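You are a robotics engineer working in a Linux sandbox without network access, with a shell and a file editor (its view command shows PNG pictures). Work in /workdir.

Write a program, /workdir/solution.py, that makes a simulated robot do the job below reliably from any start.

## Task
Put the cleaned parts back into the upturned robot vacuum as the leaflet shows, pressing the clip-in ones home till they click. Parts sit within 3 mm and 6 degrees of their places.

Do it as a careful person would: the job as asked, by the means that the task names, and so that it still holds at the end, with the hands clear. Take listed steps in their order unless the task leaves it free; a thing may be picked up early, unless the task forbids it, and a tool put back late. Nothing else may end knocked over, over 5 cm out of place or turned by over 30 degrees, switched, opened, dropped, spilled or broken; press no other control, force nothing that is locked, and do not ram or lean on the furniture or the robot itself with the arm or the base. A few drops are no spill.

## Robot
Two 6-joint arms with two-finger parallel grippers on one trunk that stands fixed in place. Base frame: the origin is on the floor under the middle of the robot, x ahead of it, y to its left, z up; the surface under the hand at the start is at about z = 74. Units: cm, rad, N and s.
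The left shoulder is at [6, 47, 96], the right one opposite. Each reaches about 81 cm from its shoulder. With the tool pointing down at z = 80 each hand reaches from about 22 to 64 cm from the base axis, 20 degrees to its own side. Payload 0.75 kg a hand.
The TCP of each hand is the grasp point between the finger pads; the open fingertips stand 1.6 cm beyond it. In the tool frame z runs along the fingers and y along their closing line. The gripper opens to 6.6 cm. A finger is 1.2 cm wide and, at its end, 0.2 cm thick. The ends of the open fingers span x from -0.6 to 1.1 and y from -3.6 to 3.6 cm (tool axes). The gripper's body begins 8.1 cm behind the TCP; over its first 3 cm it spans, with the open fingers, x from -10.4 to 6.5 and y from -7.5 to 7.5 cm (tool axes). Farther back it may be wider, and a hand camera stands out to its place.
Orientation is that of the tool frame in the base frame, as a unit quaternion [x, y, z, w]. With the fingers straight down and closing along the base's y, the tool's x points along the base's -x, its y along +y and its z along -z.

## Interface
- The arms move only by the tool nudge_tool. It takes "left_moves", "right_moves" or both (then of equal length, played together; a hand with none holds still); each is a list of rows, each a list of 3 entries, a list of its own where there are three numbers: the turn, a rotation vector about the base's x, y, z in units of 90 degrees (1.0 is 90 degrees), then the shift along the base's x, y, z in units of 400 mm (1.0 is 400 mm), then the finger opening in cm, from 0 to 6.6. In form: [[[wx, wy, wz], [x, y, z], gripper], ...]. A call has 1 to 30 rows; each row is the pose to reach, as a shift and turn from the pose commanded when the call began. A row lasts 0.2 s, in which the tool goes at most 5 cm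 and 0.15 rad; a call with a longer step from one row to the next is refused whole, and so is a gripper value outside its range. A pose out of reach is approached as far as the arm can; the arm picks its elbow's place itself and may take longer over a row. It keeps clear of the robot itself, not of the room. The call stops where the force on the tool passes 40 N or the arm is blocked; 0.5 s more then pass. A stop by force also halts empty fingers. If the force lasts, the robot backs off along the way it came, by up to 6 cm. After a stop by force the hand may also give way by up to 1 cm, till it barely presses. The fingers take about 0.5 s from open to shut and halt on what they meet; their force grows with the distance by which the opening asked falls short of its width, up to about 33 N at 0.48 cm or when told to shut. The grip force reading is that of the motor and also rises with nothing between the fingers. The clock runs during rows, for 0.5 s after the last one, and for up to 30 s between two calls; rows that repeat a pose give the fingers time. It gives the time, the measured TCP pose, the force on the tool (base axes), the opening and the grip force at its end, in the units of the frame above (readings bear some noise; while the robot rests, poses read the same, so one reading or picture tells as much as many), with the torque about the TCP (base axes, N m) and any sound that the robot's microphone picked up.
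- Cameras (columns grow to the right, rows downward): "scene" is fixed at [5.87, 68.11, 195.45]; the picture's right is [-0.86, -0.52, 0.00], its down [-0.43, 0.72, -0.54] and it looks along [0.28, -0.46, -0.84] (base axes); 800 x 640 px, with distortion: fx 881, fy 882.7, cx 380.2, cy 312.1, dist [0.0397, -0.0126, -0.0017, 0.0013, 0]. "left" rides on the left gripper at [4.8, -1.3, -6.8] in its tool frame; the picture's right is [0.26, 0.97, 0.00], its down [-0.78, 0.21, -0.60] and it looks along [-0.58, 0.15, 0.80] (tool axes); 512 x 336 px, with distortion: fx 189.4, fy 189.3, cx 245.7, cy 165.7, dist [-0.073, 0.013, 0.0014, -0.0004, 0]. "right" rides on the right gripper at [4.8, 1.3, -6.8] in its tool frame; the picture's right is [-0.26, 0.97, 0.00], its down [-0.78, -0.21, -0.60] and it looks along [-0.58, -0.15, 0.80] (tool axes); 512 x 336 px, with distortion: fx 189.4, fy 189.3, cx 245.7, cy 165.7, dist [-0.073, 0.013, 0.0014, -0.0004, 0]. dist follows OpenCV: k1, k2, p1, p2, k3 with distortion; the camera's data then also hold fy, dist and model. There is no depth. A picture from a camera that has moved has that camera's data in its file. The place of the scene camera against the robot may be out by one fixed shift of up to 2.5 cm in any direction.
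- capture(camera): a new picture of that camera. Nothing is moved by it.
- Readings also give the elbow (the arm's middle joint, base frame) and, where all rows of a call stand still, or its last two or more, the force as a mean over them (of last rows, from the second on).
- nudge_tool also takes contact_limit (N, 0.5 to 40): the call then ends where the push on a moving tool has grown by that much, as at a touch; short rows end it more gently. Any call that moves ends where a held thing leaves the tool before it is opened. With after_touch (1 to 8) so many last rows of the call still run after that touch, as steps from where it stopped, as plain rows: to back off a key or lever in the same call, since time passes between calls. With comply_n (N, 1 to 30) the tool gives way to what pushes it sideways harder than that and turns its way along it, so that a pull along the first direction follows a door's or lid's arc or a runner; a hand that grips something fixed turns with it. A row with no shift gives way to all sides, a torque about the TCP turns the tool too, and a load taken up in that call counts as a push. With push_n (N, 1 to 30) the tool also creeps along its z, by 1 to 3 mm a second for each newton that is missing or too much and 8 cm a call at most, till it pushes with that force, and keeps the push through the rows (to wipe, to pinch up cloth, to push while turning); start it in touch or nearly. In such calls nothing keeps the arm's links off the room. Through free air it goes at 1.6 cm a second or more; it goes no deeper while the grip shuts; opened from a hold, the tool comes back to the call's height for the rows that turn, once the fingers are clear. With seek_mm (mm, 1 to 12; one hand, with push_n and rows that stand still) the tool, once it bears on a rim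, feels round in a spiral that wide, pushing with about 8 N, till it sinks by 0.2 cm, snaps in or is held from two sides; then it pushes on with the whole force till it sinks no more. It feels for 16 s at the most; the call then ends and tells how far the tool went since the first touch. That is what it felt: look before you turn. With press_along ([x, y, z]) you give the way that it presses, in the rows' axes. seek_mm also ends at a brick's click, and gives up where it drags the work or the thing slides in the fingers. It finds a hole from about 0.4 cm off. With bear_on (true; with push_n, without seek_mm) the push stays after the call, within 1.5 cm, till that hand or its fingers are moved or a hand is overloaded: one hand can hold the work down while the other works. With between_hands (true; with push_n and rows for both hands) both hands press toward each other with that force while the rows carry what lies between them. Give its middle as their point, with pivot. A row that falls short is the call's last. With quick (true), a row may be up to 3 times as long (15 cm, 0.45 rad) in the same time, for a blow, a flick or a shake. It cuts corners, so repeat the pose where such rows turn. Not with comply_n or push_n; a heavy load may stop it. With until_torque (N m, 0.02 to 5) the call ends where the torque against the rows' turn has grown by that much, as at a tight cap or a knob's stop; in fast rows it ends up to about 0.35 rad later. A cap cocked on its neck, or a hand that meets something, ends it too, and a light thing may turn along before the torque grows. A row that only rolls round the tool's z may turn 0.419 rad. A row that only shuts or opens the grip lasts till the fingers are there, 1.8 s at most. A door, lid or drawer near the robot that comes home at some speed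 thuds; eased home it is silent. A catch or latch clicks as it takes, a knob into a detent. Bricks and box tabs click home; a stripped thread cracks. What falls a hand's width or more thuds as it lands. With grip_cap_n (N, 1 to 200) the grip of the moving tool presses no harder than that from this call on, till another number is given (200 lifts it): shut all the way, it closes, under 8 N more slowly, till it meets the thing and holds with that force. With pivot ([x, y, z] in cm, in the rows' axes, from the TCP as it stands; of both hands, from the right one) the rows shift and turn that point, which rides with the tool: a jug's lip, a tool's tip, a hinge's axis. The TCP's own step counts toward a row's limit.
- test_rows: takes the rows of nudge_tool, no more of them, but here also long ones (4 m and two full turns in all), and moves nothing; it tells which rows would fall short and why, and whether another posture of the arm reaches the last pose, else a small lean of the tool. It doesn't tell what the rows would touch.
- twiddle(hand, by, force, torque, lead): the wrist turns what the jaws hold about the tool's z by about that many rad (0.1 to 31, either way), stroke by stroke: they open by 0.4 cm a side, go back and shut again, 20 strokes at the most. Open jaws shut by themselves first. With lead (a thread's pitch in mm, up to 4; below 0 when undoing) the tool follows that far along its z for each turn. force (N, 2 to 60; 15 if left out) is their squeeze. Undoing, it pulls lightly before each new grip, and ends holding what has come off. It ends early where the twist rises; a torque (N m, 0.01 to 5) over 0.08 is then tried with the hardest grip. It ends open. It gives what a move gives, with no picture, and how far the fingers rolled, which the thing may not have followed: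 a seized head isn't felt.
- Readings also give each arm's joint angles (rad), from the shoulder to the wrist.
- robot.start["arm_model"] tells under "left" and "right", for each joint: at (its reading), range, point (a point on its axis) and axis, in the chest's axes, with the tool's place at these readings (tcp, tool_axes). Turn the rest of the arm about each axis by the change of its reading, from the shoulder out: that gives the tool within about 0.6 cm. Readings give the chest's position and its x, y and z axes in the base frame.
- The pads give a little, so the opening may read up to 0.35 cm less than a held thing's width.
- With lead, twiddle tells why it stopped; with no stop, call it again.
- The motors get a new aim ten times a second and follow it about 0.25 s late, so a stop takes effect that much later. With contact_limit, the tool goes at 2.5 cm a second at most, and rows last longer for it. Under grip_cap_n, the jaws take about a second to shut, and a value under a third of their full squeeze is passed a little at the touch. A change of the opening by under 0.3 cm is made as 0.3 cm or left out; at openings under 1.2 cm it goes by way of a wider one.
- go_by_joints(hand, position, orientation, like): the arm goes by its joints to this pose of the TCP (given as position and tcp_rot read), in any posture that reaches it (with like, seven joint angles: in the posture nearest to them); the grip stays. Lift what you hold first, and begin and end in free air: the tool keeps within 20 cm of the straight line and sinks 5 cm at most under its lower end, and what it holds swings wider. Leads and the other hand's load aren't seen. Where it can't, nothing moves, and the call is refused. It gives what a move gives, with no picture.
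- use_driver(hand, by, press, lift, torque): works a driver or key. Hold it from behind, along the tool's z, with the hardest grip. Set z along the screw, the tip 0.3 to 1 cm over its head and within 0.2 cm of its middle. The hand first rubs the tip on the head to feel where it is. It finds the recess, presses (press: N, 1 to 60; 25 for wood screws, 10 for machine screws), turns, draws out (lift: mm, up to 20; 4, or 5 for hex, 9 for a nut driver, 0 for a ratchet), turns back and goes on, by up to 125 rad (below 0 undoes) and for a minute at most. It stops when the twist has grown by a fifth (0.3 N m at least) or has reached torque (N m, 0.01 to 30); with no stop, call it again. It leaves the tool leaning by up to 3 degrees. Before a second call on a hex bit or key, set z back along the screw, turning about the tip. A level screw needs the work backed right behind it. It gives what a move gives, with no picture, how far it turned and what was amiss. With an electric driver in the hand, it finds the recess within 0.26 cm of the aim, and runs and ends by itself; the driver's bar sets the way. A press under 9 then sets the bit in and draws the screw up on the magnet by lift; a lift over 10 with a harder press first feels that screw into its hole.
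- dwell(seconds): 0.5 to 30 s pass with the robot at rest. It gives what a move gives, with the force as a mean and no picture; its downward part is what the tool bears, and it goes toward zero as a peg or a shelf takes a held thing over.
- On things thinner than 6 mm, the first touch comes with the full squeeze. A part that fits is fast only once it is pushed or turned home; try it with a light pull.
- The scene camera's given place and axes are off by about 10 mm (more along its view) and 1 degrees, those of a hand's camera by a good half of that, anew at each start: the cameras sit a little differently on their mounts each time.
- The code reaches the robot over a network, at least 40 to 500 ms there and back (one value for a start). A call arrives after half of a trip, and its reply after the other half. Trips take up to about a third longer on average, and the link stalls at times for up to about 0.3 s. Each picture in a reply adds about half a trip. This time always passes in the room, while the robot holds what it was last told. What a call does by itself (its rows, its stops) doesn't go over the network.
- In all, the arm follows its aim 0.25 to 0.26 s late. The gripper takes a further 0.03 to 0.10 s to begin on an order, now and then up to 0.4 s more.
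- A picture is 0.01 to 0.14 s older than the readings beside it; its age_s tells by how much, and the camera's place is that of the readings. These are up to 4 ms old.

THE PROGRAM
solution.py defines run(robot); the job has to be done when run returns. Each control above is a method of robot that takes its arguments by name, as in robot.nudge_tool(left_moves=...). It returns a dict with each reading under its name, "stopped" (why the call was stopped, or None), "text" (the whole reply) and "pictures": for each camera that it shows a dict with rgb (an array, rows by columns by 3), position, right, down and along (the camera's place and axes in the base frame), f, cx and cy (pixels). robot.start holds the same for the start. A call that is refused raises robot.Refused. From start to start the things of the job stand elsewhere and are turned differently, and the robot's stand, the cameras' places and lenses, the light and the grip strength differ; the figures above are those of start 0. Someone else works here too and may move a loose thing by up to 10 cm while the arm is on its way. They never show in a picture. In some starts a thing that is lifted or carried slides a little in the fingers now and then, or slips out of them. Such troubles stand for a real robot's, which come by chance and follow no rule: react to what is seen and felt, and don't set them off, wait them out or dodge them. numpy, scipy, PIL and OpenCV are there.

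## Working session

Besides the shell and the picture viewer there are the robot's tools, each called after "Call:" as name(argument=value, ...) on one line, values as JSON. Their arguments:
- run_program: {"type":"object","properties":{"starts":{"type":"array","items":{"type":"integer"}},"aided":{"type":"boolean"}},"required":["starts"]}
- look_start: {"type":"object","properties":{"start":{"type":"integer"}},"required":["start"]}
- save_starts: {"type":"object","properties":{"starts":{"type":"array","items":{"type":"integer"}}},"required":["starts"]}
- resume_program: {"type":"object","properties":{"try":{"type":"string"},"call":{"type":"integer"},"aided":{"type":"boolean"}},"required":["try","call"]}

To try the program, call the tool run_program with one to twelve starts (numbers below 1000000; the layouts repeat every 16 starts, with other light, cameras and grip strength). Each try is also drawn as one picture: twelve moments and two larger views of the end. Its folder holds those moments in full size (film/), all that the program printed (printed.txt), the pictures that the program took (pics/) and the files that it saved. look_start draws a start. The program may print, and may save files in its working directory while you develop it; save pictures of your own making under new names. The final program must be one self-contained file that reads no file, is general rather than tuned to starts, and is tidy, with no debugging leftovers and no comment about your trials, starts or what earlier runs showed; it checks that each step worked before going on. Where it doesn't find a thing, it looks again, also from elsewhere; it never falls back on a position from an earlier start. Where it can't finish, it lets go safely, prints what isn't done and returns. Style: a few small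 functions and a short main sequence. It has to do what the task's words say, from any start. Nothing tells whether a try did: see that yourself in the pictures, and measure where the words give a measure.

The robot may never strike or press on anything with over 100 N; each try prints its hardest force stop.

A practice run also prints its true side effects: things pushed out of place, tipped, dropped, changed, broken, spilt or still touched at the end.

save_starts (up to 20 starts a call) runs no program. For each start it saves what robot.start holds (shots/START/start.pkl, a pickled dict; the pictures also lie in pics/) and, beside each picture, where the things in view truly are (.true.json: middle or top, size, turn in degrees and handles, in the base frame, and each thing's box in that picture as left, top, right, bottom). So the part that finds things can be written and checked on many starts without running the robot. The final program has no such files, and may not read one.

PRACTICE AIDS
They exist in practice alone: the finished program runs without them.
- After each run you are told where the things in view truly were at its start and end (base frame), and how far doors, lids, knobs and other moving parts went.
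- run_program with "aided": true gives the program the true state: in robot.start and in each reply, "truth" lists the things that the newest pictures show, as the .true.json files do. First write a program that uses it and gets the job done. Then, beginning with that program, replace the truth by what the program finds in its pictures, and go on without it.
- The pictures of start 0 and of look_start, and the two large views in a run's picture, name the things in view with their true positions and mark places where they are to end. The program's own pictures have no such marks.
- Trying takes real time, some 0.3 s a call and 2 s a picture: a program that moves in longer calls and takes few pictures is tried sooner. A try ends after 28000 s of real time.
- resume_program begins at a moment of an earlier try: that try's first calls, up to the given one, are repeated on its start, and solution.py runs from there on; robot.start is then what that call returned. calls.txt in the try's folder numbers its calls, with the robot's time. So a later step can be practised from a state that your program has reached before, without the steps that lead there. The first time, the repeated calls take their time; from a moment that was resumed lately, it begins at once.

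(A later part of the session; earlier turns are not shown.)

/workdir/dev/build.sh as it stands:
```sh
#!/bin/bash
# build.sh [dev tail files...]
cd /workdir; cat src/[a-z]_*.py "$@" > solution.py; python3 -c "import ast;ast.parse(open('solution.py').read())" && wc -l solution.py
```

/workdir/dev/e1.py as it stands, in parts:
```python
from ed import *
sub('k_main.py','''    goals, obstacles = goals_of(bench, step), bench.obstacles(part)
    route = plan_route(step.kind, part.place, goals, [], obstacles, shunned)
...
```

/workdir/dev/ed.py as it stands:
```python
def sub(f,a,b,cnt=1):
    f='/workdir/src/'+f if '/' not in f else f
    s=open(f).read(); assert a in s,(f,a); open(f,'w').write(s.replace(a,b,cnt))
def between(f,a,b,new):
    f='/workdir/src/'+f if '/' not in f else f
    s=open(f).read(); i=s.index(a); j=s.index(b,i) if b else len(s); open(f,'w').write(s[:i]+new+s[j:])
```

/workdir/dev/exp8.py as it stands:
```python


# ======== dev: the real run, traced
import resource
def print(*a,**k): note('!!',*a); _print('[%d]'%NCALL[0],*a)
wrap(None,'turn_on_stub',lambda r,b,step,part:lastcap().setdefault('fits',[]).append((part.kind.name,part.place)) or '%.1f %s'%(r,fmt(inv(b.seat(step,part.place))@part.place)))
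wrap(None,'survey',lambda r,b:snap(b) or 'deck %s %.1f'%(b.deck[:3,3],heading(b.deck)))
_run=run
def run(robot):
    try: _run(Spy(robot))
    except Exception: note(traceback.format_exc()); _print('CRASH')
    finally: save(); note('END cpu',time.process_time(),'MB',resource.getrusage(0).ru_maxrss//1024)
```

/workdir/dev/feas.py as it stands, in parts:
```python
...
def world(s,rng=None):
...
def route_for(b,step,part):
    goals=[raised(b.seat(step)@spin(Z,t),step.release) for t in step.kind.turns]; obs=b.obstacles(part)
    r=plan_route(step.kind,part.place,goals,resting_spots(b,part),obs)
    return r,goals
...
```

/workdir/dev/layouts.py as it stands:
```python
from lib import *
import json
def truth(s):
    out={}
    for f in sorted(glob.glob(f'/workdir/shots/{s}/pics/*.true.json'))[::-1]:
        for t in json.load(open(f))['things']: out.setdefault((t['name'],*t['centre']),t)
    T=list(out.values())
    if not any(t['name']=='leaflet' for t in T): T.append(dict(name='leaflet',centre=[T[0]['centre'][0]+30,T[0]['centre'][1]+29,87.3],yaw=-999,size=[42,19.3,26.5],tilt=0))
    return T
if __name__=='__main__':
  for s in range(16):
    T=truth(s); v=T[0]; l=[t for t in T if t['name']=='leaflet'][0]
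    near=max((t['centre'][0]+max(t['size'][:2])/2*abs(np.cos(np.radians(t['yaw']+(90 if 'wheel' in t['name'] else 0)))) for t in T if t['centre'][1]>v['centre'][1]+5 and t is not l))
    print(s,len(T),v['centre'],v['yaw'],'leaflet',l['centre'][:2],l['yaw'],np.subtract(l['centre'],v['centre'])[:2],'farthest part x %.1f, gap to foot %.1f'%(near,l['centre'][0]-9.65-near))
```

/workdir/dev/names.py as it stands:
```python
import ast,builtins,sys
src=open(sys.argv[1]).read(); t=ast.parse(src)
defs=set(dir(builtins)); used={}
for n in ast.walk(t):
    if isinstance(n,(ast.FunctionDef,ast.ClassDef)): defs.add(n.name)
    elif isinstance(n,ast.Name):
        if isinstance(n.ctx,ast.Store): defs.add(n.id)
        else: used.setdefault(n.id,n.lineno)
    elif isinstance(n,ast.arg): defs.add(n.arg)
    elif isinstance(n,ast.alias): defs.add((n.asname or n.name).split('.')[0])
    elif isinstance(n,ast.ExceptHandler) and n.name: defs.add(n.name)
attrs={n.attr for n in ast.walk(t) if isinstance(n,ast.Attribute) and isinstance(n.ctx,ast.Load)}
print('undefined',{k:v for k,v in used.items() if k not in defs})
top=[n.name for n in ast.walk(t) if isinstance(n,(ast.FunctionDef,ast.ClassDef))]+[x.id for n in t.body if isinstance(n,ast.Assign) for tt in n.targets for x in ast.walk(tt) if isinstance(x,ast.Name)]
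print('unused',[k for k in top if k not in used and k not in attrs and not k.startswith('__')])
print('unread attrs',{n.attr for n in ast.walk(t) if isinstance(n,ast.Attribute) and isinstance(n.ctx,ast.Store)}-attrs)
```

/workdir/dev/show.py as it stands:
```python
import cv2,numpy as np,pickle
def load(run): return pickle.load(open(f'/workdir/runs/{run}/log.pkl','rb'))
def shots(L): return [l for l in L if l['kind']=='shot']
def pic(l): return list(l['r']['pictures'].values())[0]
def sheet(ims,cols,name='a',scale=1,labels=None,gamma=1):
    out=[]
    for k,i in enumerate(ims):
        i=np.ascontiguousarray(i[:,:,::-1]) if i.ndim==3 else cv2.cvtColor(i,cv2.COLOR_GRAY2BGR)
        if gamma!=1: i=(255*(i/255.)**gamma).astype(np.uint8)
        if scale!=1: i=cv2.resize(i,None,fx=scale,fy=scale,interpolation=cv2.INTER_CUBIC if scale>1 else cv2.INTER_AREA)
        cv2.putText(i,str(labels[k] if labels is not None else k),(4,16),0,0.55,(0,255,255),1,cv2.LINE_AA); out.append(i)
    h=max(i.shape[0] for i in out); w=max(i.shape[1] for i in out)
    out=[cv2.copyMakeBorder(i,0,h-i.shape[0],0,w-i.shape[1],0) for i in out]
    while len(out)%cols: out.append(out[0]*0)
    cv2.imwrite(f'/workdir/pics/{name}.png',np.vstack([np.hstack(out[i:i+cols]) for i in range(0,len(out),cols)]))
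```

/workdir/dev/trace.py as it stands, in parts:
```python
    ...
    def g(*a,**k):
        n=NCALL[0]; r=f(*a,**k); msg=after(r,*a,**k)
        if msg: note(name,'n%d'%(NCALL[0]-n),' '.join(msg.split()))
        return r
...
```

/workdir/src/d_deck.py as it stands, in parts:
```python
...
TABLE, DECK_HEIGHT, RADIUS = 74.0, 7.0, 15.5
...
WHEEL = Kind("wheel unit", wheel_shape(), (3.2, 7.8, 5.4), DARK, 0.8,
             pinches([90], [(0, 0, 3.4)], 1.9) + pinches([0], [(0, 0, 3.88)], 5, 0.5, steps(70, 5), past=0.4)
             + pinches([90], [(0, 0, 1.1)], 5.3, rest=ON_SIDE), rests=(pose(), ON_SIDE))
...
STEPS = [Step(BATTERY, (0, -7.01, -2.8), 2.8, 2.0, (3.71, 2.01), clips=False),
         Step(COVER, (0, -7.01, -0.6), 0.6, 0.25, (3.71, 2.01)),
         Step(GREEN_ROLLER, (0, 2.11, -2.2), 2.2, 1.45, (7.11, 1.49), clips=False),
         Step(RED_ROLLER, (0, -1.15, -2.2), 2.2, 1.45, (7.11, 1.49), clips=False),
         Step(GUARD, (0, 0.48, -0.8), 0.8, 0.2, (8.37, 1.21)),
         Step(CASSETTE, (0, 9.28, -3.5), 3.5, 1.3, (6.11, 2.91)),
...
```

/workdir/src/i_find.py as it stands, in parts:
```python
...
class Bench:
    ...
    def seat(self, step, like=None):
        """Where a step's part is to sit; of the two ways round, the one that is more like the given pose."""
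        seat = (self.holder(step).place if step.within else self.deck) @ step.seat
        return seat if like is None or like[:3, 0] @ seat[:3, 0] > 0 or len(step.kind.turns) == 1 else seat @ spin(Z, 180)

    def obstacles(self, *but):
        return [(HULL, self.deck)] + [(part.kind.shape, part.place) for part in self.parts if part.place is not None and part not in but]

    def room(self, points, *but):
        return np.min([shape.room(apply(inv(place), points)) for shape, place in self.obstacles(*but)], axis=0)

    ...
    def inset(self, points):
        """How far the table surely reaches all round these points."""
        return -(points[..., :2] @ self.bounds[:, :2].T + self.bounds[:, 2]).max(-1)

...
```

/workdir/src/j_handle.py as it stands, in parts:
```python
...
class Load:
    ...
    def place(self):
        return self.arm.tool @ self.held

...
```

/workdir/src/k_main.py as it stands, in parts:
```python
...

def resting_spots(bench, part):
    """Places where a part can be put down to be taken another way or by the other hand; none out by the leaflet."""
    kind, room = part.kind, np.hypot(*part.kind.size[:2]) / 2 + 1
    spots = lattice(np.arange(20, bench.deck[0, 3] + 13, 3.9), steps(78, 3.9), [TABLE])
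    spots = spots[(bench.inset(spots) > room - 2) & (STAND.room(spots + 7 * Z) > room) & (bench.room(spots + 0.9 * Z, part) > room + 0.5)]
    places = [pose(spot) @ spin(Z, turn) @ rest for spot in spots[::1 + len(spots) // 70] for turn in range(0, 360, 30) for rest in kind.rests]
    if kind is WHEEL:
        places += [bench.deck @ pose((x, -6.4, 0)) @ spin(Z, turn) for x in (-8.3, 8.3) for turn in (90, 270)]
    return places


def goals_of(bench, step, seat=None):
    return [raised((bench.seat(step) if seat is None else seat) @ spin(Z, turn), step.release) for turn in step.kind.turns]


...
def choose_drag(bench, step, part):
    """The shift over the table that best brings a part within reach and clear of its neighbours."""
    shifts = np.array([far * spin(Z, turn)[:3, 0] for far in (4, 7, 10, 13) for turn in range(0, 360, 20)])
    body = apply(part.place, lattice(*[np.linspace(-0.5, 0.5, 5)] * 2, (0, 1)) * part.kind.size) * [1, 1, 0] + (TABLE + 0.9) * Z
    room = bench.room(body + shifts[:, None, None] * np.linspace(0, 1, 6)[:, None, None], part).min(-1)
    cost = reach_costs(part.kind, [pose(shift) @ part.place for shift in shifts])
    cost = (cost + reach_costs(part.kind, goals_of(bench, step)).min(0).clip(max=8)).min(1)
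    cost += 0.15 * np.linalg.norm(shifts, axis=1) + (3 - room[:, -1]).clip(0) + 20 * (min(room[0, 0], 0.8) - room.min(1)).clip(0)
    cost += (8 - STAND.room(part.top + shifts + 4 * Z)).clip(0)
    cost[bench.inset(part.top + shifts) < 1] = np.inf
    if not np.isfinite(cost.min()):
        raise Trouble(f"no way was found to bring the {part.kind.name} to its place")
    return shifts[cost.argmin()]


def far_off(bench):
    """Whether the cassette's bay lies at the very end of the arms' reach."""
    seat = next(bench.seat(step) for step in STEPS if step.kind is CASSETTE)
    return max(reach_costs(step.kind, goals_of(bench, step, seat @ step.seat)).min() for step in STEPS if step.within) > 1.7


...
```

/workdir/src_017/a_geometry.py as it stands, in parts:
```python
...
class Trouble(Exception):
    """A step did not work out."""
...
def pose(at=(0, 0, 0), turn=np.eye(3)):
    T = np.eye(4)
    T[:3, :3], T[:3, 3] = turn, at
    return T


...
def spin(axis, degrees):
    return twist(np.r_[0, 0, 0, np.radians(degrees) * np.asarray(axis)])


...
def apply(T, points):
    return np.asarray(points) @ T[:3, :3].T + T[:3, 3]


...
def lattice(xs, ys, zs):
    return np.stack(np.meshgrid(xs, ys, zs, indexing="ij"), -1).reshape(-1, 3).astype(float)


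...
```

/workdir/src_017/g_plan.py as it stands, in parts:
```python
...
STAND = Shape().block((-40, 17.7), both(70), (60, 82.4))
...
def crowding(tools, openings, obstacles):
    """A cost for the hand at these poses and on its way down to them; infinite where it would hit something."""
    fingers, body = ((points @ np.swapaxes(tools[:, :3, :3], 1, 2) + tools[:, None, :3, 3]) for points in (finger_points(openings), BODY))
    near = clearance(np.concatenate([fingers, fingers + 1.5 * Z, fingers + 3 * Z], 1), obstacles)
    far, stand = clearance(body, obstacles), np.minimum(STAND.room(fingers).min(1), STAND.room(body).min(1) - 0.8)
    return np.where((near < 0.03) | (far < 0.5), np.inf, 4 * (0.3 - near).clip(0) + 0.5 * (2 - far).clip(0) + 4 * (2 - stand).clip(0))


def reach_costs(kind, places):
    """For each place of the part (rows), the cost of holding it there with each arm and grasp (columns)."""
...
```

```bash
cd /workdir/dev; cat > /tmp/l8.py <<'E'
from feas import *
b=world(8)
for step in STEPS[:3]:
    part=next(p for p in b.parts if p.kind is step.kind); 
    r,goals=route_for(b,step,part); print(step.kind.name,len(r))
    part.place,part.seated=b.seat(step),True
step=STEPS[3]; part=b.parts[3]
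print(len(step.kind.grasps))
c=reach_costs(step.kind,[part.place])[0]; n=len(step.kind.grasps)
idx=np.flatnonzero(np.isfinite(c)); print(idx, c[idx].round(1))
G=[step.kind.grasps[i%n] for i in idx]
obs=b.obstacles(part)+[(step.kind.shape,part.place)]
print(crowding(part.place@np.array([g.tool for g in G]),[g.opening for g in G],obs).round(1))
sp=resting_spots(b,part); print(len(sp))
r,goals=route_for(b,step,part); print(r)
E
PYTHONPATH=.:$PYTHONPATH python3 /tmp/l8.py 2>&1 | grep -v Warn; cat lib.py | head -30
```

```text
battery pack 1
battery cover 1
green roller 1
314
[586 587 588 589 590 593 594 595 596 597 600 601 602 603 609 610 611 612 613 616 617 618 619 620 624 625 626 627] [3.  1.8 1.5 2.3 5.1 2.8 1.6 1.1 1.4 2.8 3.4 2.4 2.5 4.4 4.4 2.1 1.4 1.6 2.3 2.4 1.3 1.  1.3 2.1 3.8 2.3 2.1 2.7]
[inf 1.  0.7 0.4 0.7 inf 1.  0.7 0.4 0.7 inf 1.  0.7 0.4 0.7 0.4 0.7 1.  inf 0.7 0.4 0.7 1.  inf 0.4 0.7 1.  inf]
12
[]
"""dev: load the source modules into one namespace, plus log helpers"""
import glob,pickle,sys,os,time
for _f in sorted(glob.glob('/workdir/src/[a-z]_*.py')): exec(compile(open(_f).read(),_f,'exec'))
from show import *
from scipy.spatial.transform import Rotation
np.set_printoptions(precision=3,suppress=True,linewidth=200)
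def reading_(r,side): return pose(r[side+'_position'],Rotation.from_quat(r[side+'_tcp_rot']).as_matrix())
def drawfit(p,shape,place,img=None,s=1,others=(),gamma=0.65):
    if img is None: img=cv2.resize((255*np.clip(p.rgb*0.75,0,1)**gamma).astype(np.uint8),None,fx=s,fy=s,interpolation=cv2.INTER_CUBIC)
    T,o=p.seen_from_camera(place,others); f=p.probe(shape,T,o,2)
    if f is None: return img
    w=nearest_edges(f,np.zeros(len(f['px'])),1.0)[1]
    for x,w,sh in zip(f['px'],w,f['share']):
        q=((x+0.5)*s-0.5).round().astype(int); cv2.circle(img,(int(q[0]),int(q[1])),0 if s<2.5 else 1,(0,255,0) if w>0.25*sh else (255,0,0),-1)
    return img
def cropfit(p,shape,place,size=250,others=(),half=None):
    T=inv(p.place)@place; px=p.project(apply(T,shape.rows[:,:3])); px=px[p.inside(px,-30)]
    if len(px)==0: return np.zeros((size,size,3),np.uint8)
    c=(px.min(0)+px.max(0))/2; h=half or np.ptp(px,axis=0).max()*0.6+5; s=size/(2*h)
    M=np.array([[s,0,size/2-s*c[0]],[0,s,size/2-s*c[1]]]); img=cv2.warpAffine((255*np.clip(p.rgb*0.75,0,1)**0.65).astype(np.uint8),M,(size,size),flags=cv2.INTER_CUBIC)
    T,o=p.seen_from_camera(place,others); f=p.probe(shape,T,o,2)
    if f is None: return img
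    w=nearest_edges(f,np.zeros(len(f['px'])),1.0)[1]
    for x,w,sh in zip(f['px'],w,f['share']):
        q=(M@np.r_[x,1]).round().astype(int); cv2.circle(img,(int(q[0]),int(q[1])),1,(0,255,0) if w>0.25*sh else (255,0,0),-1)
    return img
KN={'battery pack':BATTERY,'battery cover':COVER,'roller guard':GUARD,'dust cassette':CASSETTE,'foam filter':FOAM,'pleated filter':PLEATED,'cassette lid':LID,'side brush':BRUSH,'swivel caster':CASTER,'drive wheel unit':WHEEL}
def logpic(l):
    d=dict(l['r']['pic']); d['rgb']=cv2.imdecode(np.frombuffer(d['png'],np.uint8),1)
    p=Picture(d,l['white'],l['place']); p.blocks=[(finger_lumps(l['w']),l['tool'],0.1)]; p.n=l['n']; p.raw=d['rgb']; p.tool=l['tool']; p.truth=l['r'].get('truth',[]); return p
```

```bash
cd /workdir/dev; cat > /tmp/e.py <<'E'
from ed import *
sub('k_main.py','''def resting_spots(bench, part):
''','''SHIFTS = np.array([far * spin(Z, turn)[:3, 0] for far in (4, 7, 10, 13) for turn in range(0, 360, 20)])


def room_after(bench, part, shifts):
    """How much room a part on the table would have after each of these shifts."""
    body = apply(part.place, lattice(*[np.linspace(-0.5, 0.5, 5)] * 2, (0, 1)) * part.kind.size) * [1, 1, 0] + (TABLE + 0.9) * Z
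    return bench.room(body + shifts[..., None, :], part).min(-1)


def resting_spots(bench, part):
''')
sub('k_main.py','''    if kind is WHEEL:
        places +=''','''    if part.on_table and len(spots) < 8:
        shifts = SHIFTS[(bench.inset(part.top + SHIFTS) > 2) & (STAND.room(part.top + SHIFTS) > room)]
        places += [pose(shift) @ part.place for shift in shifts[room_after(bench, part, shifts) > 1.5]]
    if kind is WHEEL:
        places +=''')
between('k_main.py','''    shifts = np.array([far * spin(Z, turn)[:3, 0] for far in (4, 7, 10, 13) for turn in range(0, 360, 20)])
    body''','''def far_off''','''    room = room_after(bench, part, SHIFTS[:, None] * np.linspace(0, 1, 6)[:, None])
    cost = reach_costs(part.kind, [pose(shift) @ part.place for shift in SHIFTS])
    cost = (cost + reach_costs(part.kind, goals_of(bench, step)).min(0).clip(max=8)).min(1)
    cost += 0.15 * np.linalg.norm(SHIFTS, axis=1) + (3 - room[:, -1]).clip(0) + 20 * (min(room[0, 0], 0.8) - room.min(1)).clip(0)
    cost += (8 - STAND.room(part.top + SHIFTS + 4 * Z)).clip(0)
    cost[bench.inset(part.top + SHIFTS) < 1] = np.inf
    if not np.isfinite(cost.min()):
        raise Trouble(f"no way was found to bring the {part.kind.name} to its place")
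    return SHIFTS[cost.argmin()]


''')
E
cat ed.py; cp -r ../src ../src_019; PYTHONPATH=.:$PYTHONPATH python3 /tmp/e.py; sed -n 1,70p ../src/k_main.py; cat ../src/a_geometry.py
```

```text
def sub(f,a,b,cnt=1):
    f='/workdir/src/'+f if '/' not in f else f
    s=open(f).read(); assert a in s,(f,a); open(f,'w').write(s.replace(a,b,cnt))
def between(f,a,b,new):
    f='/workdir/src/'+f if '/' not in f else f
    s=open(f).read(); i=s.index(a); j=s.index(b,i) if b else len(s); open(f,'w').write(s[:i]+new+s[j:])


# ---------------------------------------------------------------- the job

SHIFTS = np.array([far * spin(Z, turn)[:3, 0] for far in (4, 7, 10, 13) for turn in range(0, 360, 20)])


def room_after(bench, part, shifts):
    """How much room a part on the table would have after each of these shifts."""
    body = apply(part.place, lattice(*[np.linspace(-0.5, 0.5, 5)] * 2, (0, 1)) * part.kind.size) * [1, 1, 0] + (TABLE + 0.9) * Z
    return bench.room(body + shifts[..., None, :], part).min(-1)


def resting_spots(bench, part):
    """Places where a part can be put down to be taken another way or by the other hand; none out by the leaflet."""
    kind, room = part.kind, np.hypot(*part.kind.size[:2]) / 2 + 1
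    spots = lattice(np.arange(20, bench.deck[0, 3] + 13, 3.9), steps(78, 3.9), [TABLE])
    spots = spots[(bench.inset(spots) > room - 2) & (STAND.room(spots + 7 * Z) > room) & (bench.room(spots + 0.9 * Z, part) > room + 0.5)]
    places = [pose(spot) @ spin(Z, turn) @ rest for spot in spots[::1 + len(spots) // 70] for turn in range(0, 360, 30) for rest in kind.rests]
    if part.on_table and len(spots) < 8:
        shifts = SHIFTS[(bench.inset(part.top + SHIFTS) > 2) & (STAND.room(part.top + SHIFTS) > room)]
        places += [pose(shift) @ part.place for shift in shifts[room_after(bench, part, shifts) > 1.5]]
    if kind is WHEEL:
        places += [bench.deck @ pose((x, -6.4, 0)) @ spin(Z, turn) for x in (-8.3, 8.3) for turn in (90, 270)]
    return places


def goals_of(bench, step, seat=None):
    return [raised((bench.seat(step) if seat is None else seat) @ spin(Z, turn), step.release) for turn in step.kind.turns]


def choose_route(bench, step, part, shunned):
    """The hand and grasp for the next move, where it takes the part, and its turn if that is into the bay."""
    goals = goals_of(bench, step)
    route = plan_route(step.kind, part.place, goals, resting_spots(bench, part), bench.obstacles(part), shunned)
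    if route:
        side, grasp, place = route[0]
        return side, grasp, place, next((turn for turn, goal in zip(step.kind.turns, goals) if goal is place), None)


def choose_drag(bench, step, part):
    """The shift over the table that best brings a part within reach and clear of its neighbours."""
    room = room_after(bench, part, SHIFTS[:, None] * np.linspace(0, 1, 6)[:, None])
    cost = reach_costs(part.kind, [pose(shift) @ part.place for shift in SHIFTS])
    cost = (cost + reach_costs(part.kind, goals_of(bench, step)).min(0).clip(max=8)).min(1)
    cost += 0.15 * np.linalg.norm(SHIFTS, axis=1) + (3 - room[:, -1]).clip(0) + 20 * (min(room[0, 0], 0.8) - room.min(1)).clip(0)
    cost += (8 - STAND.room(part.top + SHIFTS + 4 * Z)).clip(0)
    cost[bench.inset(part.top + SHIFTS) < 1] = np.inf
    if not np.isfinite(cost.min()):
        raise Trouble(f"no way was found to bring the {part.kind.name} to its place")
    return SHIFTS[cost.argmin()]


def far_off(bench):
    """Whether the cassette's bay lies at the very end of the arms' reach."""
    seat = next(bench.seat(step) for step in STEPS if step.kind is CASSETTE)
    return max(reach_costs(step.kind, goals_of(bench, step, seat @ step.seat)).min() for step in STEPS if step.within) > 1.7


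def look_at_bay(bench, step, part):
    """A close picture of a part's bay, and its seat there."""
    side = next(arm.side for arm in bench.arms.values() if not arm.parked)
    picture, = photograph(bench, side, [apply(bench.seat(step), step.rim * Z)], 17) or [bench.use(side).look()]
    find_deck_again(bench, picture, step)
    return picture, bench.seat(step, part.place)


def turn_on_stub(bench, step, part):
    """By how many degrees a brush has turned on its round stub."""
    picture, seat = look_at_bay(bench, step, part)
"""Put the cleaned parts back into the upturned robot vacuum, in the leaflet's order.

Lengths are in cm and poses are 4 x 4 matrices. Everything is found by fitting edge models to the pictures.
"""
import cv2
import numpy as np
from scipy.optimize import least_squares
from scipy.spatial import ConvexHull

X, Y, Z = np.eye(3)


class Trouble(Exception):
    """A step did not work out."""


# ---------------------------------------------------------------- poses

def unit(v):
    return v / (np.linalg.norm(v, axis=-1, keepdims=True) + 1e-12)


def pose(at=(0, 0, 0), turn=np.eye(3)):
    T = np.eye(4)
    T[:3, :3], T[:3, 3] = turn, at
    return T


def twist(x):
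    return pose(x[:3], cv2.Rodrigues(np.array(x[3:], float))[0])


def untwist(T):
    R = T[:3, :3]
    sine = np.array([R[2, 1] - R[1, 2], R[0, 2] - R[2, 0], R[1, 0] - R[0, 1]]) / 2
    angle = np.arctan2(np.linalg.norm(sine), (np.trace(R) - 1) / 2)
    return np.r_[T[:3, 3], unit(sine) * angle if angle < 3 else cv2.Rodrigues(R.copy())[0][:, 0]]


def spin(axis, degrees):
    return twist(np.r_[0, 0, 0, np.radians(degrees) * np.asarray(axis)])


def inv(T):
    return pose(-T[:3, :3].T @ T[:3, 3], T[:3, :3].T)


def apply(T, points):
    return np.asarray(points) @ T[:3, :3].T + T[:3, 3]


def raised(T, height):
    return pose(height * Z) @ T


def turned(T, degrees, pivot=np.zeros(3)):
    """The pose turned about the vertical through a point of its own."""
    return pose(apply(T, pivot)) @ spin(Z, degrees) @ pose(-apply(T, pivot)) @ T


def apart(A, B):
    """Distance and angle (degrees) between two poses."""
    x = untwist(inv(A) @ B)
    return np.linalg.norm(x[:3]), np.degrees(np.linalg.norm(x[3:]))


def heading(T):
    return np.degrees(np.arctan2(T[1, 0], T[0, 0]))


def loose(shift, turn, T=np.eye(4)):
    """Information matrix of a pose T that may be off by so many cm and degrees, along the axes that T is given in."""
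    axes = np.kron(np.eye(2), T[:3, :3])
    return axes.T @ np.diag(1 / np.r_[np.broadcast_to(shift, 3), np.radians(np.broadcast_to(turn, 3))] ** 2) @ axes


def hinged(shift, turn, T):
    """Like loose, but the turns are about the origin of the frame that T is given in."""
    lever = np.eye(6)
    lever[:3, 3:] = np.cross(T[:3, 3] @ T[:3, :3], np.eye(3)).T
    return lever.T @ loose(shift, turn, T) @ lever


def lying(T, shift=1.0, turn=8.0):
    """The information matrix for a thing that lies on a level surface of known height."""
    return loose((shift, shift, 0.15), (0.7, 0.7, turn), T)


def both(half, middle=0.0):
    return middle - half, middle + half


def lattice(xs, ys, zs):
    return np.stack(np.meshgrid(xs, ys, zs, indexing="ij"), -1).reshape(-1, 3).astype(float)


def steps(half, step):
    return np.arange(-half, half + step / 2, step)
```

```bash
cd /workdir/dev; (python3 feas.py 0 1 2 3 4 5 6 7 > /tmp/f1.txt 2>&1 &) ; python3 feas.py 8 9 10 11 12 13 14 15 > /tmp/f2.txt 2>&1; sleep 20; cat /tmp/f1.txt /tmp/f2.txt | grep -v -i warn
```

```text
0 [42. -2.] (0.6) dustc:R45/45>R30/30 wheeu:L0/0>R15/15 wheeu:L-35/55>L0/0 11s
1 [46. -8.] (0.5) wheeu:L-35/55>R5/5 wheeu:L35/-55>L15/15 sideb:L45/45[3] 6s
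2 [43.  0.] (2.5) PULL dustc:R-15/-15>R-20/-20 pleaf:R0/0>R25/25 wheeu:L0/0>L50/-40>R0/0 wheeu:L50/-40>L0/0 7s
3 [ 41. -12.] (0.0) wheeu:L0/0>L50/-40>R0/0 wheeu:L10/10>L-35/55>R15/15 sideb:L15/15>R10/10 9s
4 [49. -9.] (3.8) PULL dustc:R-45/-45>R30/30 wheeu:L-35/55>R15/15 wheeu:L-35/55>L25/25 sideb:L25/25>L40/40[3] 6s
5 [45. -3.] (1.8) PULL wheeu:L0/0>L50/-40>R20/20 wheeu:L-10/-10>L-35/55>L0/0 7s
6 [39.  3.] (0.4) dustc:R-20/-20>R35/35[3] drag[-7  0] wheeu:L15/15>L50/-40>R0/0 10s
7 [45. -7.] (0.4) wheeu:L5/5>R10/10 wheeu:L-35/55>L10/10 sideb:L-35/-35[3] 5s
8 [38. -7.] redr:R-20/-20>R-5/-5 (0.0) wheeu:L15/15>L50/-40>R0/0 wheeu:L0/0>L-35/55>L0/0 9s
9 [ 48. -10.] battp:L0/0>L35/35 (2.4) PULL wheeu:L-35/55>R10/10 wheeu:L0/0>L-35/55>L25/25 sideb:L40/40[4] 6s
10 [ 40. -12.] (0.0) wheeu:L40/-50>R0/0 wheeu:L50/-40>R5/5 6s
11 [40. -9.] (0.0) wheeu:L-45/45>R0/0 wheeu:L0/0>L-35/55>L0/0 sideb:L-35/-35[3] 7s
12 [ 48. -10.] (0.7) drag[-9  3] wheeu:L-35/55>R5/5 wheeu:L0/0>L-35/55>L30/30 sideb:L35/35>R25/25 7s
13 [ 46. -11.] battp:L5/5>L35/35 battc:L25/25[3] (0.1) wheeu:L0/0>L-35/55>R0/0 wheeu:L-35/55>L25/25 sideb:L15/15>R-5/-5 7s
14 [46. -3.] (1.2) dustc:R-15/-15>R35/35 wheeu:L-35/55>R20/20 wheeu:L-35/55>L5/5 7s
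15 [47.  0.] (5.6) PULL drag[-10   0] wheeu:L0/0>L-35/55>R0/0 wheeu:L-35/55>L-5/-5 6s
```

```bash
cd /workdir; dev/build.sh && python3 dev/names.py solution.py; dev/build.sh dev/hooks.py dev/trace.py dev/exp8.py
```

```text
1821 solution.py
undefined {}
unused ['run']
unread attrs set()
1926 solution.py
```

Call:
run_program(starts=[104,105,109,100,102,103])

```text
start 104: the program ran to its end; ended at 1779 s after 1108 calls; force stops 0; side effects: none; picture: runs/020_start104/film.png
truly, at the start (base frame, cm): robot vacuum middle [37.7, -6.6, 77.9], turned -88.0 degrees; battery pack middle [31.3, 15.5, 75.0], turned 50.0 degrees; brush roller middle [31.9, -26.3, 75.4], turned 5.0 degrees; brush roller middle [67.1, -25.9, 75.4], turned 94.0 degrees; foam filter middle [43.7, -27.1, 74.6], turned -96.0 degrees; pleated filter middle [35.3, -56.3, 74.7], turned -97.0 degrees; battery cover middle [38.1, 43.3, 74.5], turned 84.0 degrees; drive wheel unit middle [26.4, 39.6, 75.6], turned -101.0 degrees; drive wheel unit middle [43.1, 18.3, 75.6], turned -91.0 degrees; swivel caster middle [34.5, 28.3, 75.7], turned -134.0 degrees; side brush middle [52.6, 26.2, 74.8], turned 63.0 degrees; side brush middle [52.6, 37.4, 74.8], turned -107.0 degrees; roller guard middle [28.9, -39.3, 75.2], turned 170.0 degrees; dust cassette middle [52.0, -34.3, 76.0], turned -94.0 degrees; cassette lid middle [51.0, -46.7, 74.5], turned -171.0 degrees
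truly, at the end (base frame, cm): robot vacuum middle [38.3, -6.5, 77.9], turned -87.0 degrees; brush roller middle [37.2, -6.6, 80.2], turned -87.0 degrees; brush roller middle [40.4, -6.4, 80.2], turned -88.0 degrees; battery cover middle [31.3, -6.9, 80.9], turned -88.0 degrees; drive wheel unit middle [38.2, 4.8, 80.8], turned 93.0 degrees; drive wheel unit middle [39.3, -17.8, 80.7], turned 93.0 degrees; swivel caster middle [25.9, -7.2, 81.3], turned 93.0 degrees; side brush middle [29.1, -16.0, 81.9], turned -87.0 degrees; side brush middle [28.3, 2.0, 81.9], turned -88.0 degrees; roller guard middle [38.8, -6.5, 81.5], turned -87.0 degrees; dust cassette middle [47.6, -6.1, 79.4], turned -87.0 degrees; cassette lid middle [47.6, -6.1, 81.3], turned -87.0 degrees

start 105: the program ran to its end; ended at 1643 s after 1147 calls; force stops 0; side effects: none; picture: runs/020_start105/film.png
truly, at the start (base frame, cm): robot vacuum middle [50.4, -7.6, 77.9], turned -90.0 degrees; battery pack middle [53.5, 24.0, 75.0], turned 128.0 degrees; brush roller middle [31.4, -26.4, 75.4], turned -91.0 degrees; brush roller middle [38.5, -32.1, 75.4], turned -97.0 degrees; foam filter middle [36.7, -44.8, 74.6], turned -177.0 degrees; pleated filter middle [38.7, -59.9, 74.7], turned -75.0 degrees; battery cover middle [46.1, 35.9, 74.5], turned 118.0 degrees; drive wheel unit middle [62.3, 40.2, 75.6], turned 83.0 degrees; drive wheel unit middle [37.5, 28.8, 75.6], turned 177.0 degrees; swivel caster middle [38.8, 21.2, 75.7], turned 10.0 degrees; side brush middle [58.8, 14.8, 74.8], turned 172.0 degrees; side brush middle [60.5, 28.3, 74.8], turned 94.0 degrees; roller guard middle [68.5, -32.3, 75.2], turned -163.0 degrees; dust cassette middle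 [49.8, -54.4, 76.0], turned 13.0 degrees; cassette lid middle [62.0, -44.4, 74.5], turned 16.0 degrees
truly, at the end (base frame, cm): robot vacuum middle [48.7, -10.1, 77.9], turned -99.0 degrees; brush roller middle [47.7, -10.0, 80.2], turned -99.0 degrees; brush roller middle [50.9, -10.4, 80.2], turned -99.0 degrees; battery cover middle [41.8, -9.0, 80.9], turned -99.0 degrees; drive wheel unit middle [51.0, 1.0, 80.8], turned -100.0 degrees; drive wheel unit middle [47.3, -21.4, 80.8], turned -100.0 degrees; swivel caster middle [36.5, -8.1, 81.3], turned -98.0 degrees; side brush middle [37.8, -17.4, 81.9], turned 80.0 degrees; side brush middle [40.7, 0.3, 81.9], turned 81.0 degrees; roller guard middle [49.2, -10.2, 81.5], turned -99.0 degrees; dust cassette middle [57.9, -11.7, 79.4], turned -100.0 degrees; cassette lid middle [57.9, -11.7, 81.3], turned 80.0 degrees

start 109: the program ran to its end; ended at 1952 s after 1408 calls; force stops 0; side effects: none; picture: runs/020_start109/film.png
truly, at the start (base frame, cm): robot vacuum middle [45.5, -10.9, 77.9], turned -90.0 degrees; battery pack middle [50.2, 13.8, 75.0], turned 81.0 degrees; brush roller middle [43.1, -40.6, 75.4], turned 87.0 degrees; brush roller middle [32.1, -42.4, 75.4], turned -81.0 degrees; foam filter middle [31.1, -64.0, 74.6], turned -12.0 degrees; pleated filter middle [39.3, -59.7, 74.7], turned -35.0 degrees; battery cover middle [51.1, 31.5, 74.5], turned -13.0 degrees; drive wheel unit middle [36.9, 11.4, 75.6], turned -85.0 degrees; drive wheel unit middle [27.4, 10.4, 75.6], turned -8.0 degrees; swivel caster middle [24.6, -0.9, 75.7], turned 122.0 degrees; side brush middle [60.2, 23.9, 74.8], turned -97.0 degrees; side brush middle [34.9, 37.5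, 74.8], turned -105.0 degrees; roller guard middle [57.2, -47.1, 75.2], turned -176.0 degrees; dust cassette middle [61.6, -35.5, 76.0], turned -170.0 degrees; cassette lid middle [55.6, -58.8, 74.5], turned -35.0 degrees
truly, at the end (base frame, cm): robot vacuum middle [45.4, -10.9, 77.9], turned -90.0 degrees; brush roller middle [44.3, -10.9, 80.2], turned -90.0 degrees; brush roller middle [47.6, -11.0, 80.2], turned -90.0 degrees; battery cover middle [38.4, -10.9, 80.9], turned -90.0 degrees; drive wheel unit middle [45.9, -22.2, 80.8], turned -90.0 degrees; drive wheel unit middle [45.9, 0.4, 80.8], turned -90.0 degrees; swivel caster middle [33.0, -10.9, 81.3], turned 91.0 degrees; side brush middle [35.9, -19.9, 81.9], turned 90.0 degrees; side brush middle [35.8, -1.9, 81.9], turned 86.0 degrees; roller guard middle [45.9, -10.9, 81.5], turned -90.0 degrees; dust cassette middle [54.7, -10.9, 79.4], turned -90.0 degrees; cassette lid middle [54.7, -10.9, 81.3], turned 90.0 degrees
[133] something is in the way of the battery pack
[216] a part is no longer in the fingers
[1233] the side brush does not go into its place

start 100: the program ran to its end; ended at 1810 s after 1240 calls; force stops 0; side effects: none; picture: runs/020_start100/film.png
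truly, at the start (base frame, cm): robot vacuum middle [51.6, -6.6, 77.9], turned -91.0 degrees; battery pack middle [43.9, 37.4, 75.0], turned 65.0 degrees; brush roller middle [31.8, -25.3, 75.4], turned 85.0 degrees; brush roller middle [43.9, -51.4, 75.4], turned -175.0 degrees; foam filter middle [33.7, -41.1, 74.6], turned 162.0 degrees; pleated filter middle [36.5, -58.2, 74.7], turned -156.0 degrees; battery cover middle [62.6, 29.0, 74.5], turned -150.0 degrees; drive wheel unit middle [51.4, 18.5, 75.6], turned -163.0 degrees; drive wheel unit middle [38.4, 22.1, 75.6], turned 79.0 degrees; swivel caster middle [35.4, 38.9, 75.7], turned 8.0 degrees; side brush middle [60.8, 18.4, 74.8], turned -49.0 degrees; side brush middle [51.6, 37.4, 74.8], turned 86.0 degrees; roller guard middle [44.6, -34.7, 75.2], turned -101.0 degrees; dust cassette middle [76.5, -26.5, 76.0], turned -19.0 degrees; cassette lid middle [64.1, -50.5, 74.5], turned -32.0 degrees
truly, at the end (base frame, cm): robot vacuum middle [50.0, -9.3, 77.9], turned -100.0 degrees; brush roller middle [48.8, -9.1, 80.2], turned -100.0 degrees; brush roller middle [52.1, -9.7, 80.2], turned -100.0 degrees; battery cover middle [43.1, -8.1, 80.9], turned 81.0 degrees; drive wheel unit middle [48.5, -20.5, 80.8], turned 80.0 degrees; drive wheel unit middle [52.4, 1.8, 80.7], turned 80.0 degrees; swivel caster middle [37.8, -7.1, 81.3], turned 79.0 degrees; side brush middle [39.0, -16.5, 81.9], turned 79.0 degrees; side brush middle [42.1, 1.3, 81.9], turned 79.0 degrees; roller guard middle [50.5, -9.3, 81.5], turned 80.0 degrees; dust cassette middle [59.2, -10.8, 79.4], turned -100.0 degrees; cassette lid middle [59.2, -10.8, 81.3], turned 80.0 degrees
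[179] a part is no longer in the fingers

start 102: the program ran to its end; ended at 1572 s after 1117 calls; force stops 0; side effects: none; picture: runs/020_start102/film.png
truly, at the start (base frame, cm): robot vacuum middle [39.0, 3.4, 77.9], turned -84.0 degrees; battery pack middle [23.6, 41.4, 75.0], turned 85.0 degrees; brush roller middle [23.8, -23.5, 75.4], turned -99.0 degrees; brush roller middle [31.1, -24.2, 75.4], turned -96.0 degrees; foam filter middle [38.7, -43.6, 74.6], turned -73.0 degrees; pleated filter middle [24.0, -37.6, 74.7], turned -5.0 degrees; battery cover middle [49.8, 48.8, 74.5], turned 30.0 degrees; drive wheel unit middle [26.1, 29.1, 75.6], turned -159.0 degrees; drive wheel unit middle [36.4, 27.1, 76.7], turned -62.0 degrees; swivel caster middle [36.5, 36.1, 75.7], turned 13.0 degrees; side brush middle [46.7, 32.6, 74.8], turned -138.0 degrees; side brush middle [56.1, 34.0, 74.8], turned 92.0 degrees; roller guard middle [39.7, -26.6, 75.2], turned -85.0 degrees; dust cassette middle [64.7, -14.1, 76.0], turned 39.0 degrees; cassette lid middle [68.3, -28.3, 74.5], turned 77.0 degrees; leaflet middle [69.5, 31.4, 87.3], turned -90.0 degrees
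truly, at the end (base frame, cm): robot vacuum middle [39.0, 3.4, 77.9], turned -84.0 degrees; brush roller middle [37.9, 3.3, 80.2], turned -83.0 degrees; brush roller middle [41.2, 3.6, 80.2], turned -84.0 degrees; battery cover middle [32.0, 2.7, 80.9], turned -84.0 degrees; drive wheel unit middle [40.8, -7.8, 80.8], turned 96.0 degrees; drive wheel unit middle [38.2, 14.7, 80.8], turned 97.0 degrees; swivel caster middle [26.7, 2.1, 81.3], turned -83.0 degrees; side brush middle [30.5, -6.6, 81.9], turned -83.0 degrees; side brush middle [28.4, 11.3, 81.9], turned 97.0 degrees; roller guard middle [39.5, 3.5, 81.5], turned 96.0 degrees; dust cassette middle [48.2, 4.5, 79.4], turned -83.0 degrees; cassette lid middle [48.2, 4.5, 81.3], turned 96.0 degrees; leaflet middle [69.5, 31.4, 87.3], turned -90.0 degrees
[114] the fingers met something above the battery pack

start 103: the program ran to its end; ended at 1870 s after 1235 calls; force stops 0; side effects: none; picture: runs/020_start103/film.png
truly, at the start (base frame, cm): robot vacuum middle [45.1, -7.0, 77.9], turned -90.0 degrees; battery pack middle [52.4, 26.0, 75.0], turned 15.0 degrees; brush roller middle [28.9, -37.0, 75.4], turned 90.0 degrees; brush roller middle [34.5, -33.5, 75.4], turned -95.0 degrees; foam filter middle [44.7, -53.7, 74.6], turned 50.0 degrees; pleated filter middle [55.2, -54.0, 74.7], turned 168.0 degrees; battery cover middle [42.0, 40.6, 74.5], turned 10.0 degrees; drive wheel unit middle [40.5, 13.2, 76.7], turned -64.0 degrees; drive wheel unit middle [42.5, 22.2, 75.6], turned -1.0 degrees; swivel caster middle [34.6, 29.9, 75.7], turned -131.0 degrees; side brush middle [55.1, 18.3, 74.8], turned -22.0 degrees; side brush middle [52.7, 37.3, 74.8], turned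 51.0 degrees; roller guard middle [46.2, -39.0, 75.2], turned -98.0 degrees; dust cassette middle [69.7, -24.8, 76.0], turned -68.0 degrees; cassette lid middle [68.5, -47.2, 74.5], turned -62.0 degrees
truly, at the end (base frame, cm): robot vacuum middle [45.1, -7.2, 77.9], turned -90.0 degrees; brush roller middle [43.8, -7.2, 80.2], turned -90.0 degrees; brush roller middle [47.2, -7.3, 80.2], turned -90.0 degrees; battery cover middle [38.1, -7.1, 80.9], turned 89.0 degrees; drive wheel unit middle [45.6, 4.1, 80.7], turned 89.0 degrees; drive wheel unit middle [45.4, -18.5, 80.8], turned 90.0 degrees; swivel caster middle [32.7, -7.1, 81.3], turned 90.0 degrees; side brush middle [35.5, 1.9, 81.9], turned -92.0 degrees; side brush middle [35.4, -16.1, 81.9], turned -91.0 degrees; roller guard middle [45.6, -7.2, 81.5], turned -90.0 degrees; dust cassette middle [54.4, -7.2, 79.4], turned -91.0 degrees; cassette lid middle [54.4, -7.2, 81.3], turned 89.0 degrees
[735] the cassette lid does not go into its place
```

```bash
cd /workdir; ls runs/020_start109 | head -20; awk '{print}' runs/020_start109/trace.txt | head -60
```

```text
calls.txt
film
film.png
log.pkl
pics
printed.txt
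solution.py
trace.txt
[95] take_stock n0 missing ['swivel caster', 'wheel unit', 'wheel unit']
[95] survey n42 deck [ 46.4 -11.18 81. ] -90.5
[99] take_stock n0 missing ['swivel caster', 'wheel unit', 'wheel unit']
[99] choose_route n0 battery pack left w3.8 tilt 10/10 turn None from [51. 14.] to [36. 8.]
[109] approach n7 [ 0.03 -0.06 -0.03] rot [ 0.4 0.5 -0.5]
[114] lower n5 above 0.00 off [0.03 0.01] rot [ 0.2 -0. -0.4] F [-0.9 2.7 2. ]
[117] check n0 q1.17 w3.72 held [-0.01 0.03 -0.04] [-0.1 0.1 -0.4]
[121] check n0 q1.09 w3.72 held [-0.03 0.03 0.43] [-0.1 0.0 -0.4]
[130] approach n9 [ 0.09 -0.6 0.9 ] rot [-3.3 -2.3 -2.5]
[133] lower n3 above 1.46 off [ 0.03 -0.56] rot [-4.1 -2.7 -2.2] F [ 2.8 -14.1 19.2]
[133] !! something is in the way of the battery pack
[137] check n0 q1.05 w3.74 held [-0.25 0.03 0.32] [-0.2 14.1 -0.3]
[143] approach n6 [-0.22 0.16 -0.27] rot [ 1.1 1.7 -0.6]
[150] lower n7 above 0.12 off [ 0.06 -0.04] rot [ 0.7 0.9 -0.5] F [ 3.6 -2.2 -0.1]
[156] take_stock n0 missing ['swivel caster', 'wheel unit', 'wheel unit']
[156] choose_route n0 battery pack left w3.8 tilt -10/-10 turn None from [51. 14.] to [36. 8.]
[166] approach n7 [ 0.03 0.07 -0.04] rot [ 0.7 0.9 -1.1]
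[170] lower n4 above 0.04 off [-0.1 -0.1] rot [ 0.6 0.6 -1. ] F [-6.3 4.2 1.3]
[173] check n0 q1.05 w3.74 held [0.16 0.02 -0.0] [-0.7 -0.4 -0.9]
[176] check n0 q1.08 w3.74 held [0.16 0.02 -0.0] [-0.7 -0.4 -0.9]
[182] approach n6 [-0.04 0.06 -0.04] rot [0.3 0.2 0. ]
[189] lower n7 above 0.17 off [-0.04 0.04] rot [-0.3 -0.4 0. ] F [ 4.9 -5.1 1. ]
[195] take_stock n0 missing ['wheel unit']
[195] choose_route n0 battery pack right w3.8 tilt 20/20 turn 0 from [36. 8.] to [ 39. -11.]
[207] approach n6 [-0.03 -0.2 -0.2 ] rot [ 0. -0.1 0.1]
[214] lower n7 above -0.03 off [0.05 0.1 ] rot [-0.6 0.2 -0.4] F [ 3.7 8.3 -2.6]
[216] !! a part is no longer in the fingers
[221] choose_route n0 battery pack right w3.8 tilt -20/-20 turn 0 from [35. 7.] to [ 39. -11.]
[230] approach n5 [-0.1 -0.08 0.08] rot [-0.5 0.1 -0.4]
[234] lower n4 above -0.01 off [-0.13 -0.06] rot [-0.9 0.4 -1. ] F [-3.5 -9.6 1.8]
[237] check n0 q1.06 w3.72 held [-0.08 -0.01 -0.04] [-1.3 -0.6 -0.4]
[240] check n0 q1.06 w3.72 held [-0.08 -0.01 -0.04] [-1.3 -0.6 -0.4]
[240] find_deck_again n0 q0.80 a265 d [0. 0. 0.] | rel [-0.45 -0.14 6.72] [-2.8 0.9 -0.2]
[246] approach n6 [ 0.03 -0.03 0. ] rot [0.1 0.1 0.3]
[249] lower n3 above 0.04 off [-0.1 -0.06] rot [ 0.3 -0.1 -0.3] F [4. 3.2 0.1]
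[250] check n0 q1.06 w3.72 held [-0.08 -0.01 -0.04] [-1.3 -0.6 -0.4]
[250] find_deck_again n0 q0.79 a188 d [-0.03 -0.03 -0.03] | rel [0.07 -0.07 2.11] [0.3 0.3 -0.5]
[260] approach n6 [ 0.03 -0.11 0.09] rot [ 0. -0. -0.1]
[264] lower n4 above 0.88 off [-0.08 0.04] rot [-0. -0. -0.] F [-5.7 -3.8 4.2]
[265] press n12 HOME clicked False
[269] choose_route n0 battery cover left w5.0 tilt 2/0 turn None from [52. 31.] to [39. 23.]
[277] approach n6 [-0.03 0.04 0.14] rot [ 0.1 0.3 -0. ]
[280] lower n3 above 0.05 off [0.06 0.03] rot [ 0. 0.1 -0.1] F [-3.6 1.3 2.3]
[283] check n0 q1.14 w4.87 held [0.03 0.03 0.05] [0.8 -0.5 0.4]
[286] check n0 q0.99 w4.87 held [0.03 0.03 0.05] [0.8 -0.5 0.4]
[293] approach n7 [ 0.03 -0.08 0.11] rot [ 0.4 0.8 -0.1]
[302] lower n9 above 0.13 off [-0.08 0.05] rot [-0.1 -0.1 0.1] F [ 5.4 -3. 0.9]
[308] choose_route n0 battery cover left w5.0 tilt 35/35 turn 180 from [39. 23.] to [ 39. -11.]
[319] approach n8 [0.03 0.04 0.03] rot [-0.1 0.5 -0.2]
[324] lower n5 above -0.21 off [-0.06 0.05] rot [-0. 0.2 -0. ] F [-0.7 1.3 2.2]
[327] check n0 q1.08 w4.87 held [0.14 0.02 -0.21] [-0.0 -0.6 -0.0]
[330] check n0 q1.11 w4.87 held [0.14 0.02 -0.21] [-0.0 -0.6 -0.0]
[330] find_deck_again n0 q0.78 a202 d [ 0.04 -0.01 -0.05] | rel [0.09 -0.12 2.74] [0.4 2.4 -0.4]
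[343] approach n13 [-0.06 0.01 0.11] rot [-0.2 0.1 0.2]
[350] lower n7 above 0.10 off [-0.04 -0.11] rot [-0.7 -0.1 0. ] F [-1.7 2. 4.5]
[351] check n0 q1.07 w4.87 held [0.14 0.02 -0.21] [-0.0 -0.6 -0.0]
[351] find_deck_again n0 q0.69 a126 d [ 0.05 -0.01 0.04] | rel [0.05 -0.02 0.43] [-0.0 -0.6 -0.0]
[364] approach n6 [ 0.01 -0.01 0.05] rot [-0. -0. -0.3]
[367] lower n3 above 1.00 off [ 0.05 -0.02] rot [-0. -0. -0.2] F [-1.1 -0.1 6.8]
[368] lean n1 -3.5 tip [ 39.61 -10.95 81.58] F [ 0. -1.6 9.2]
```

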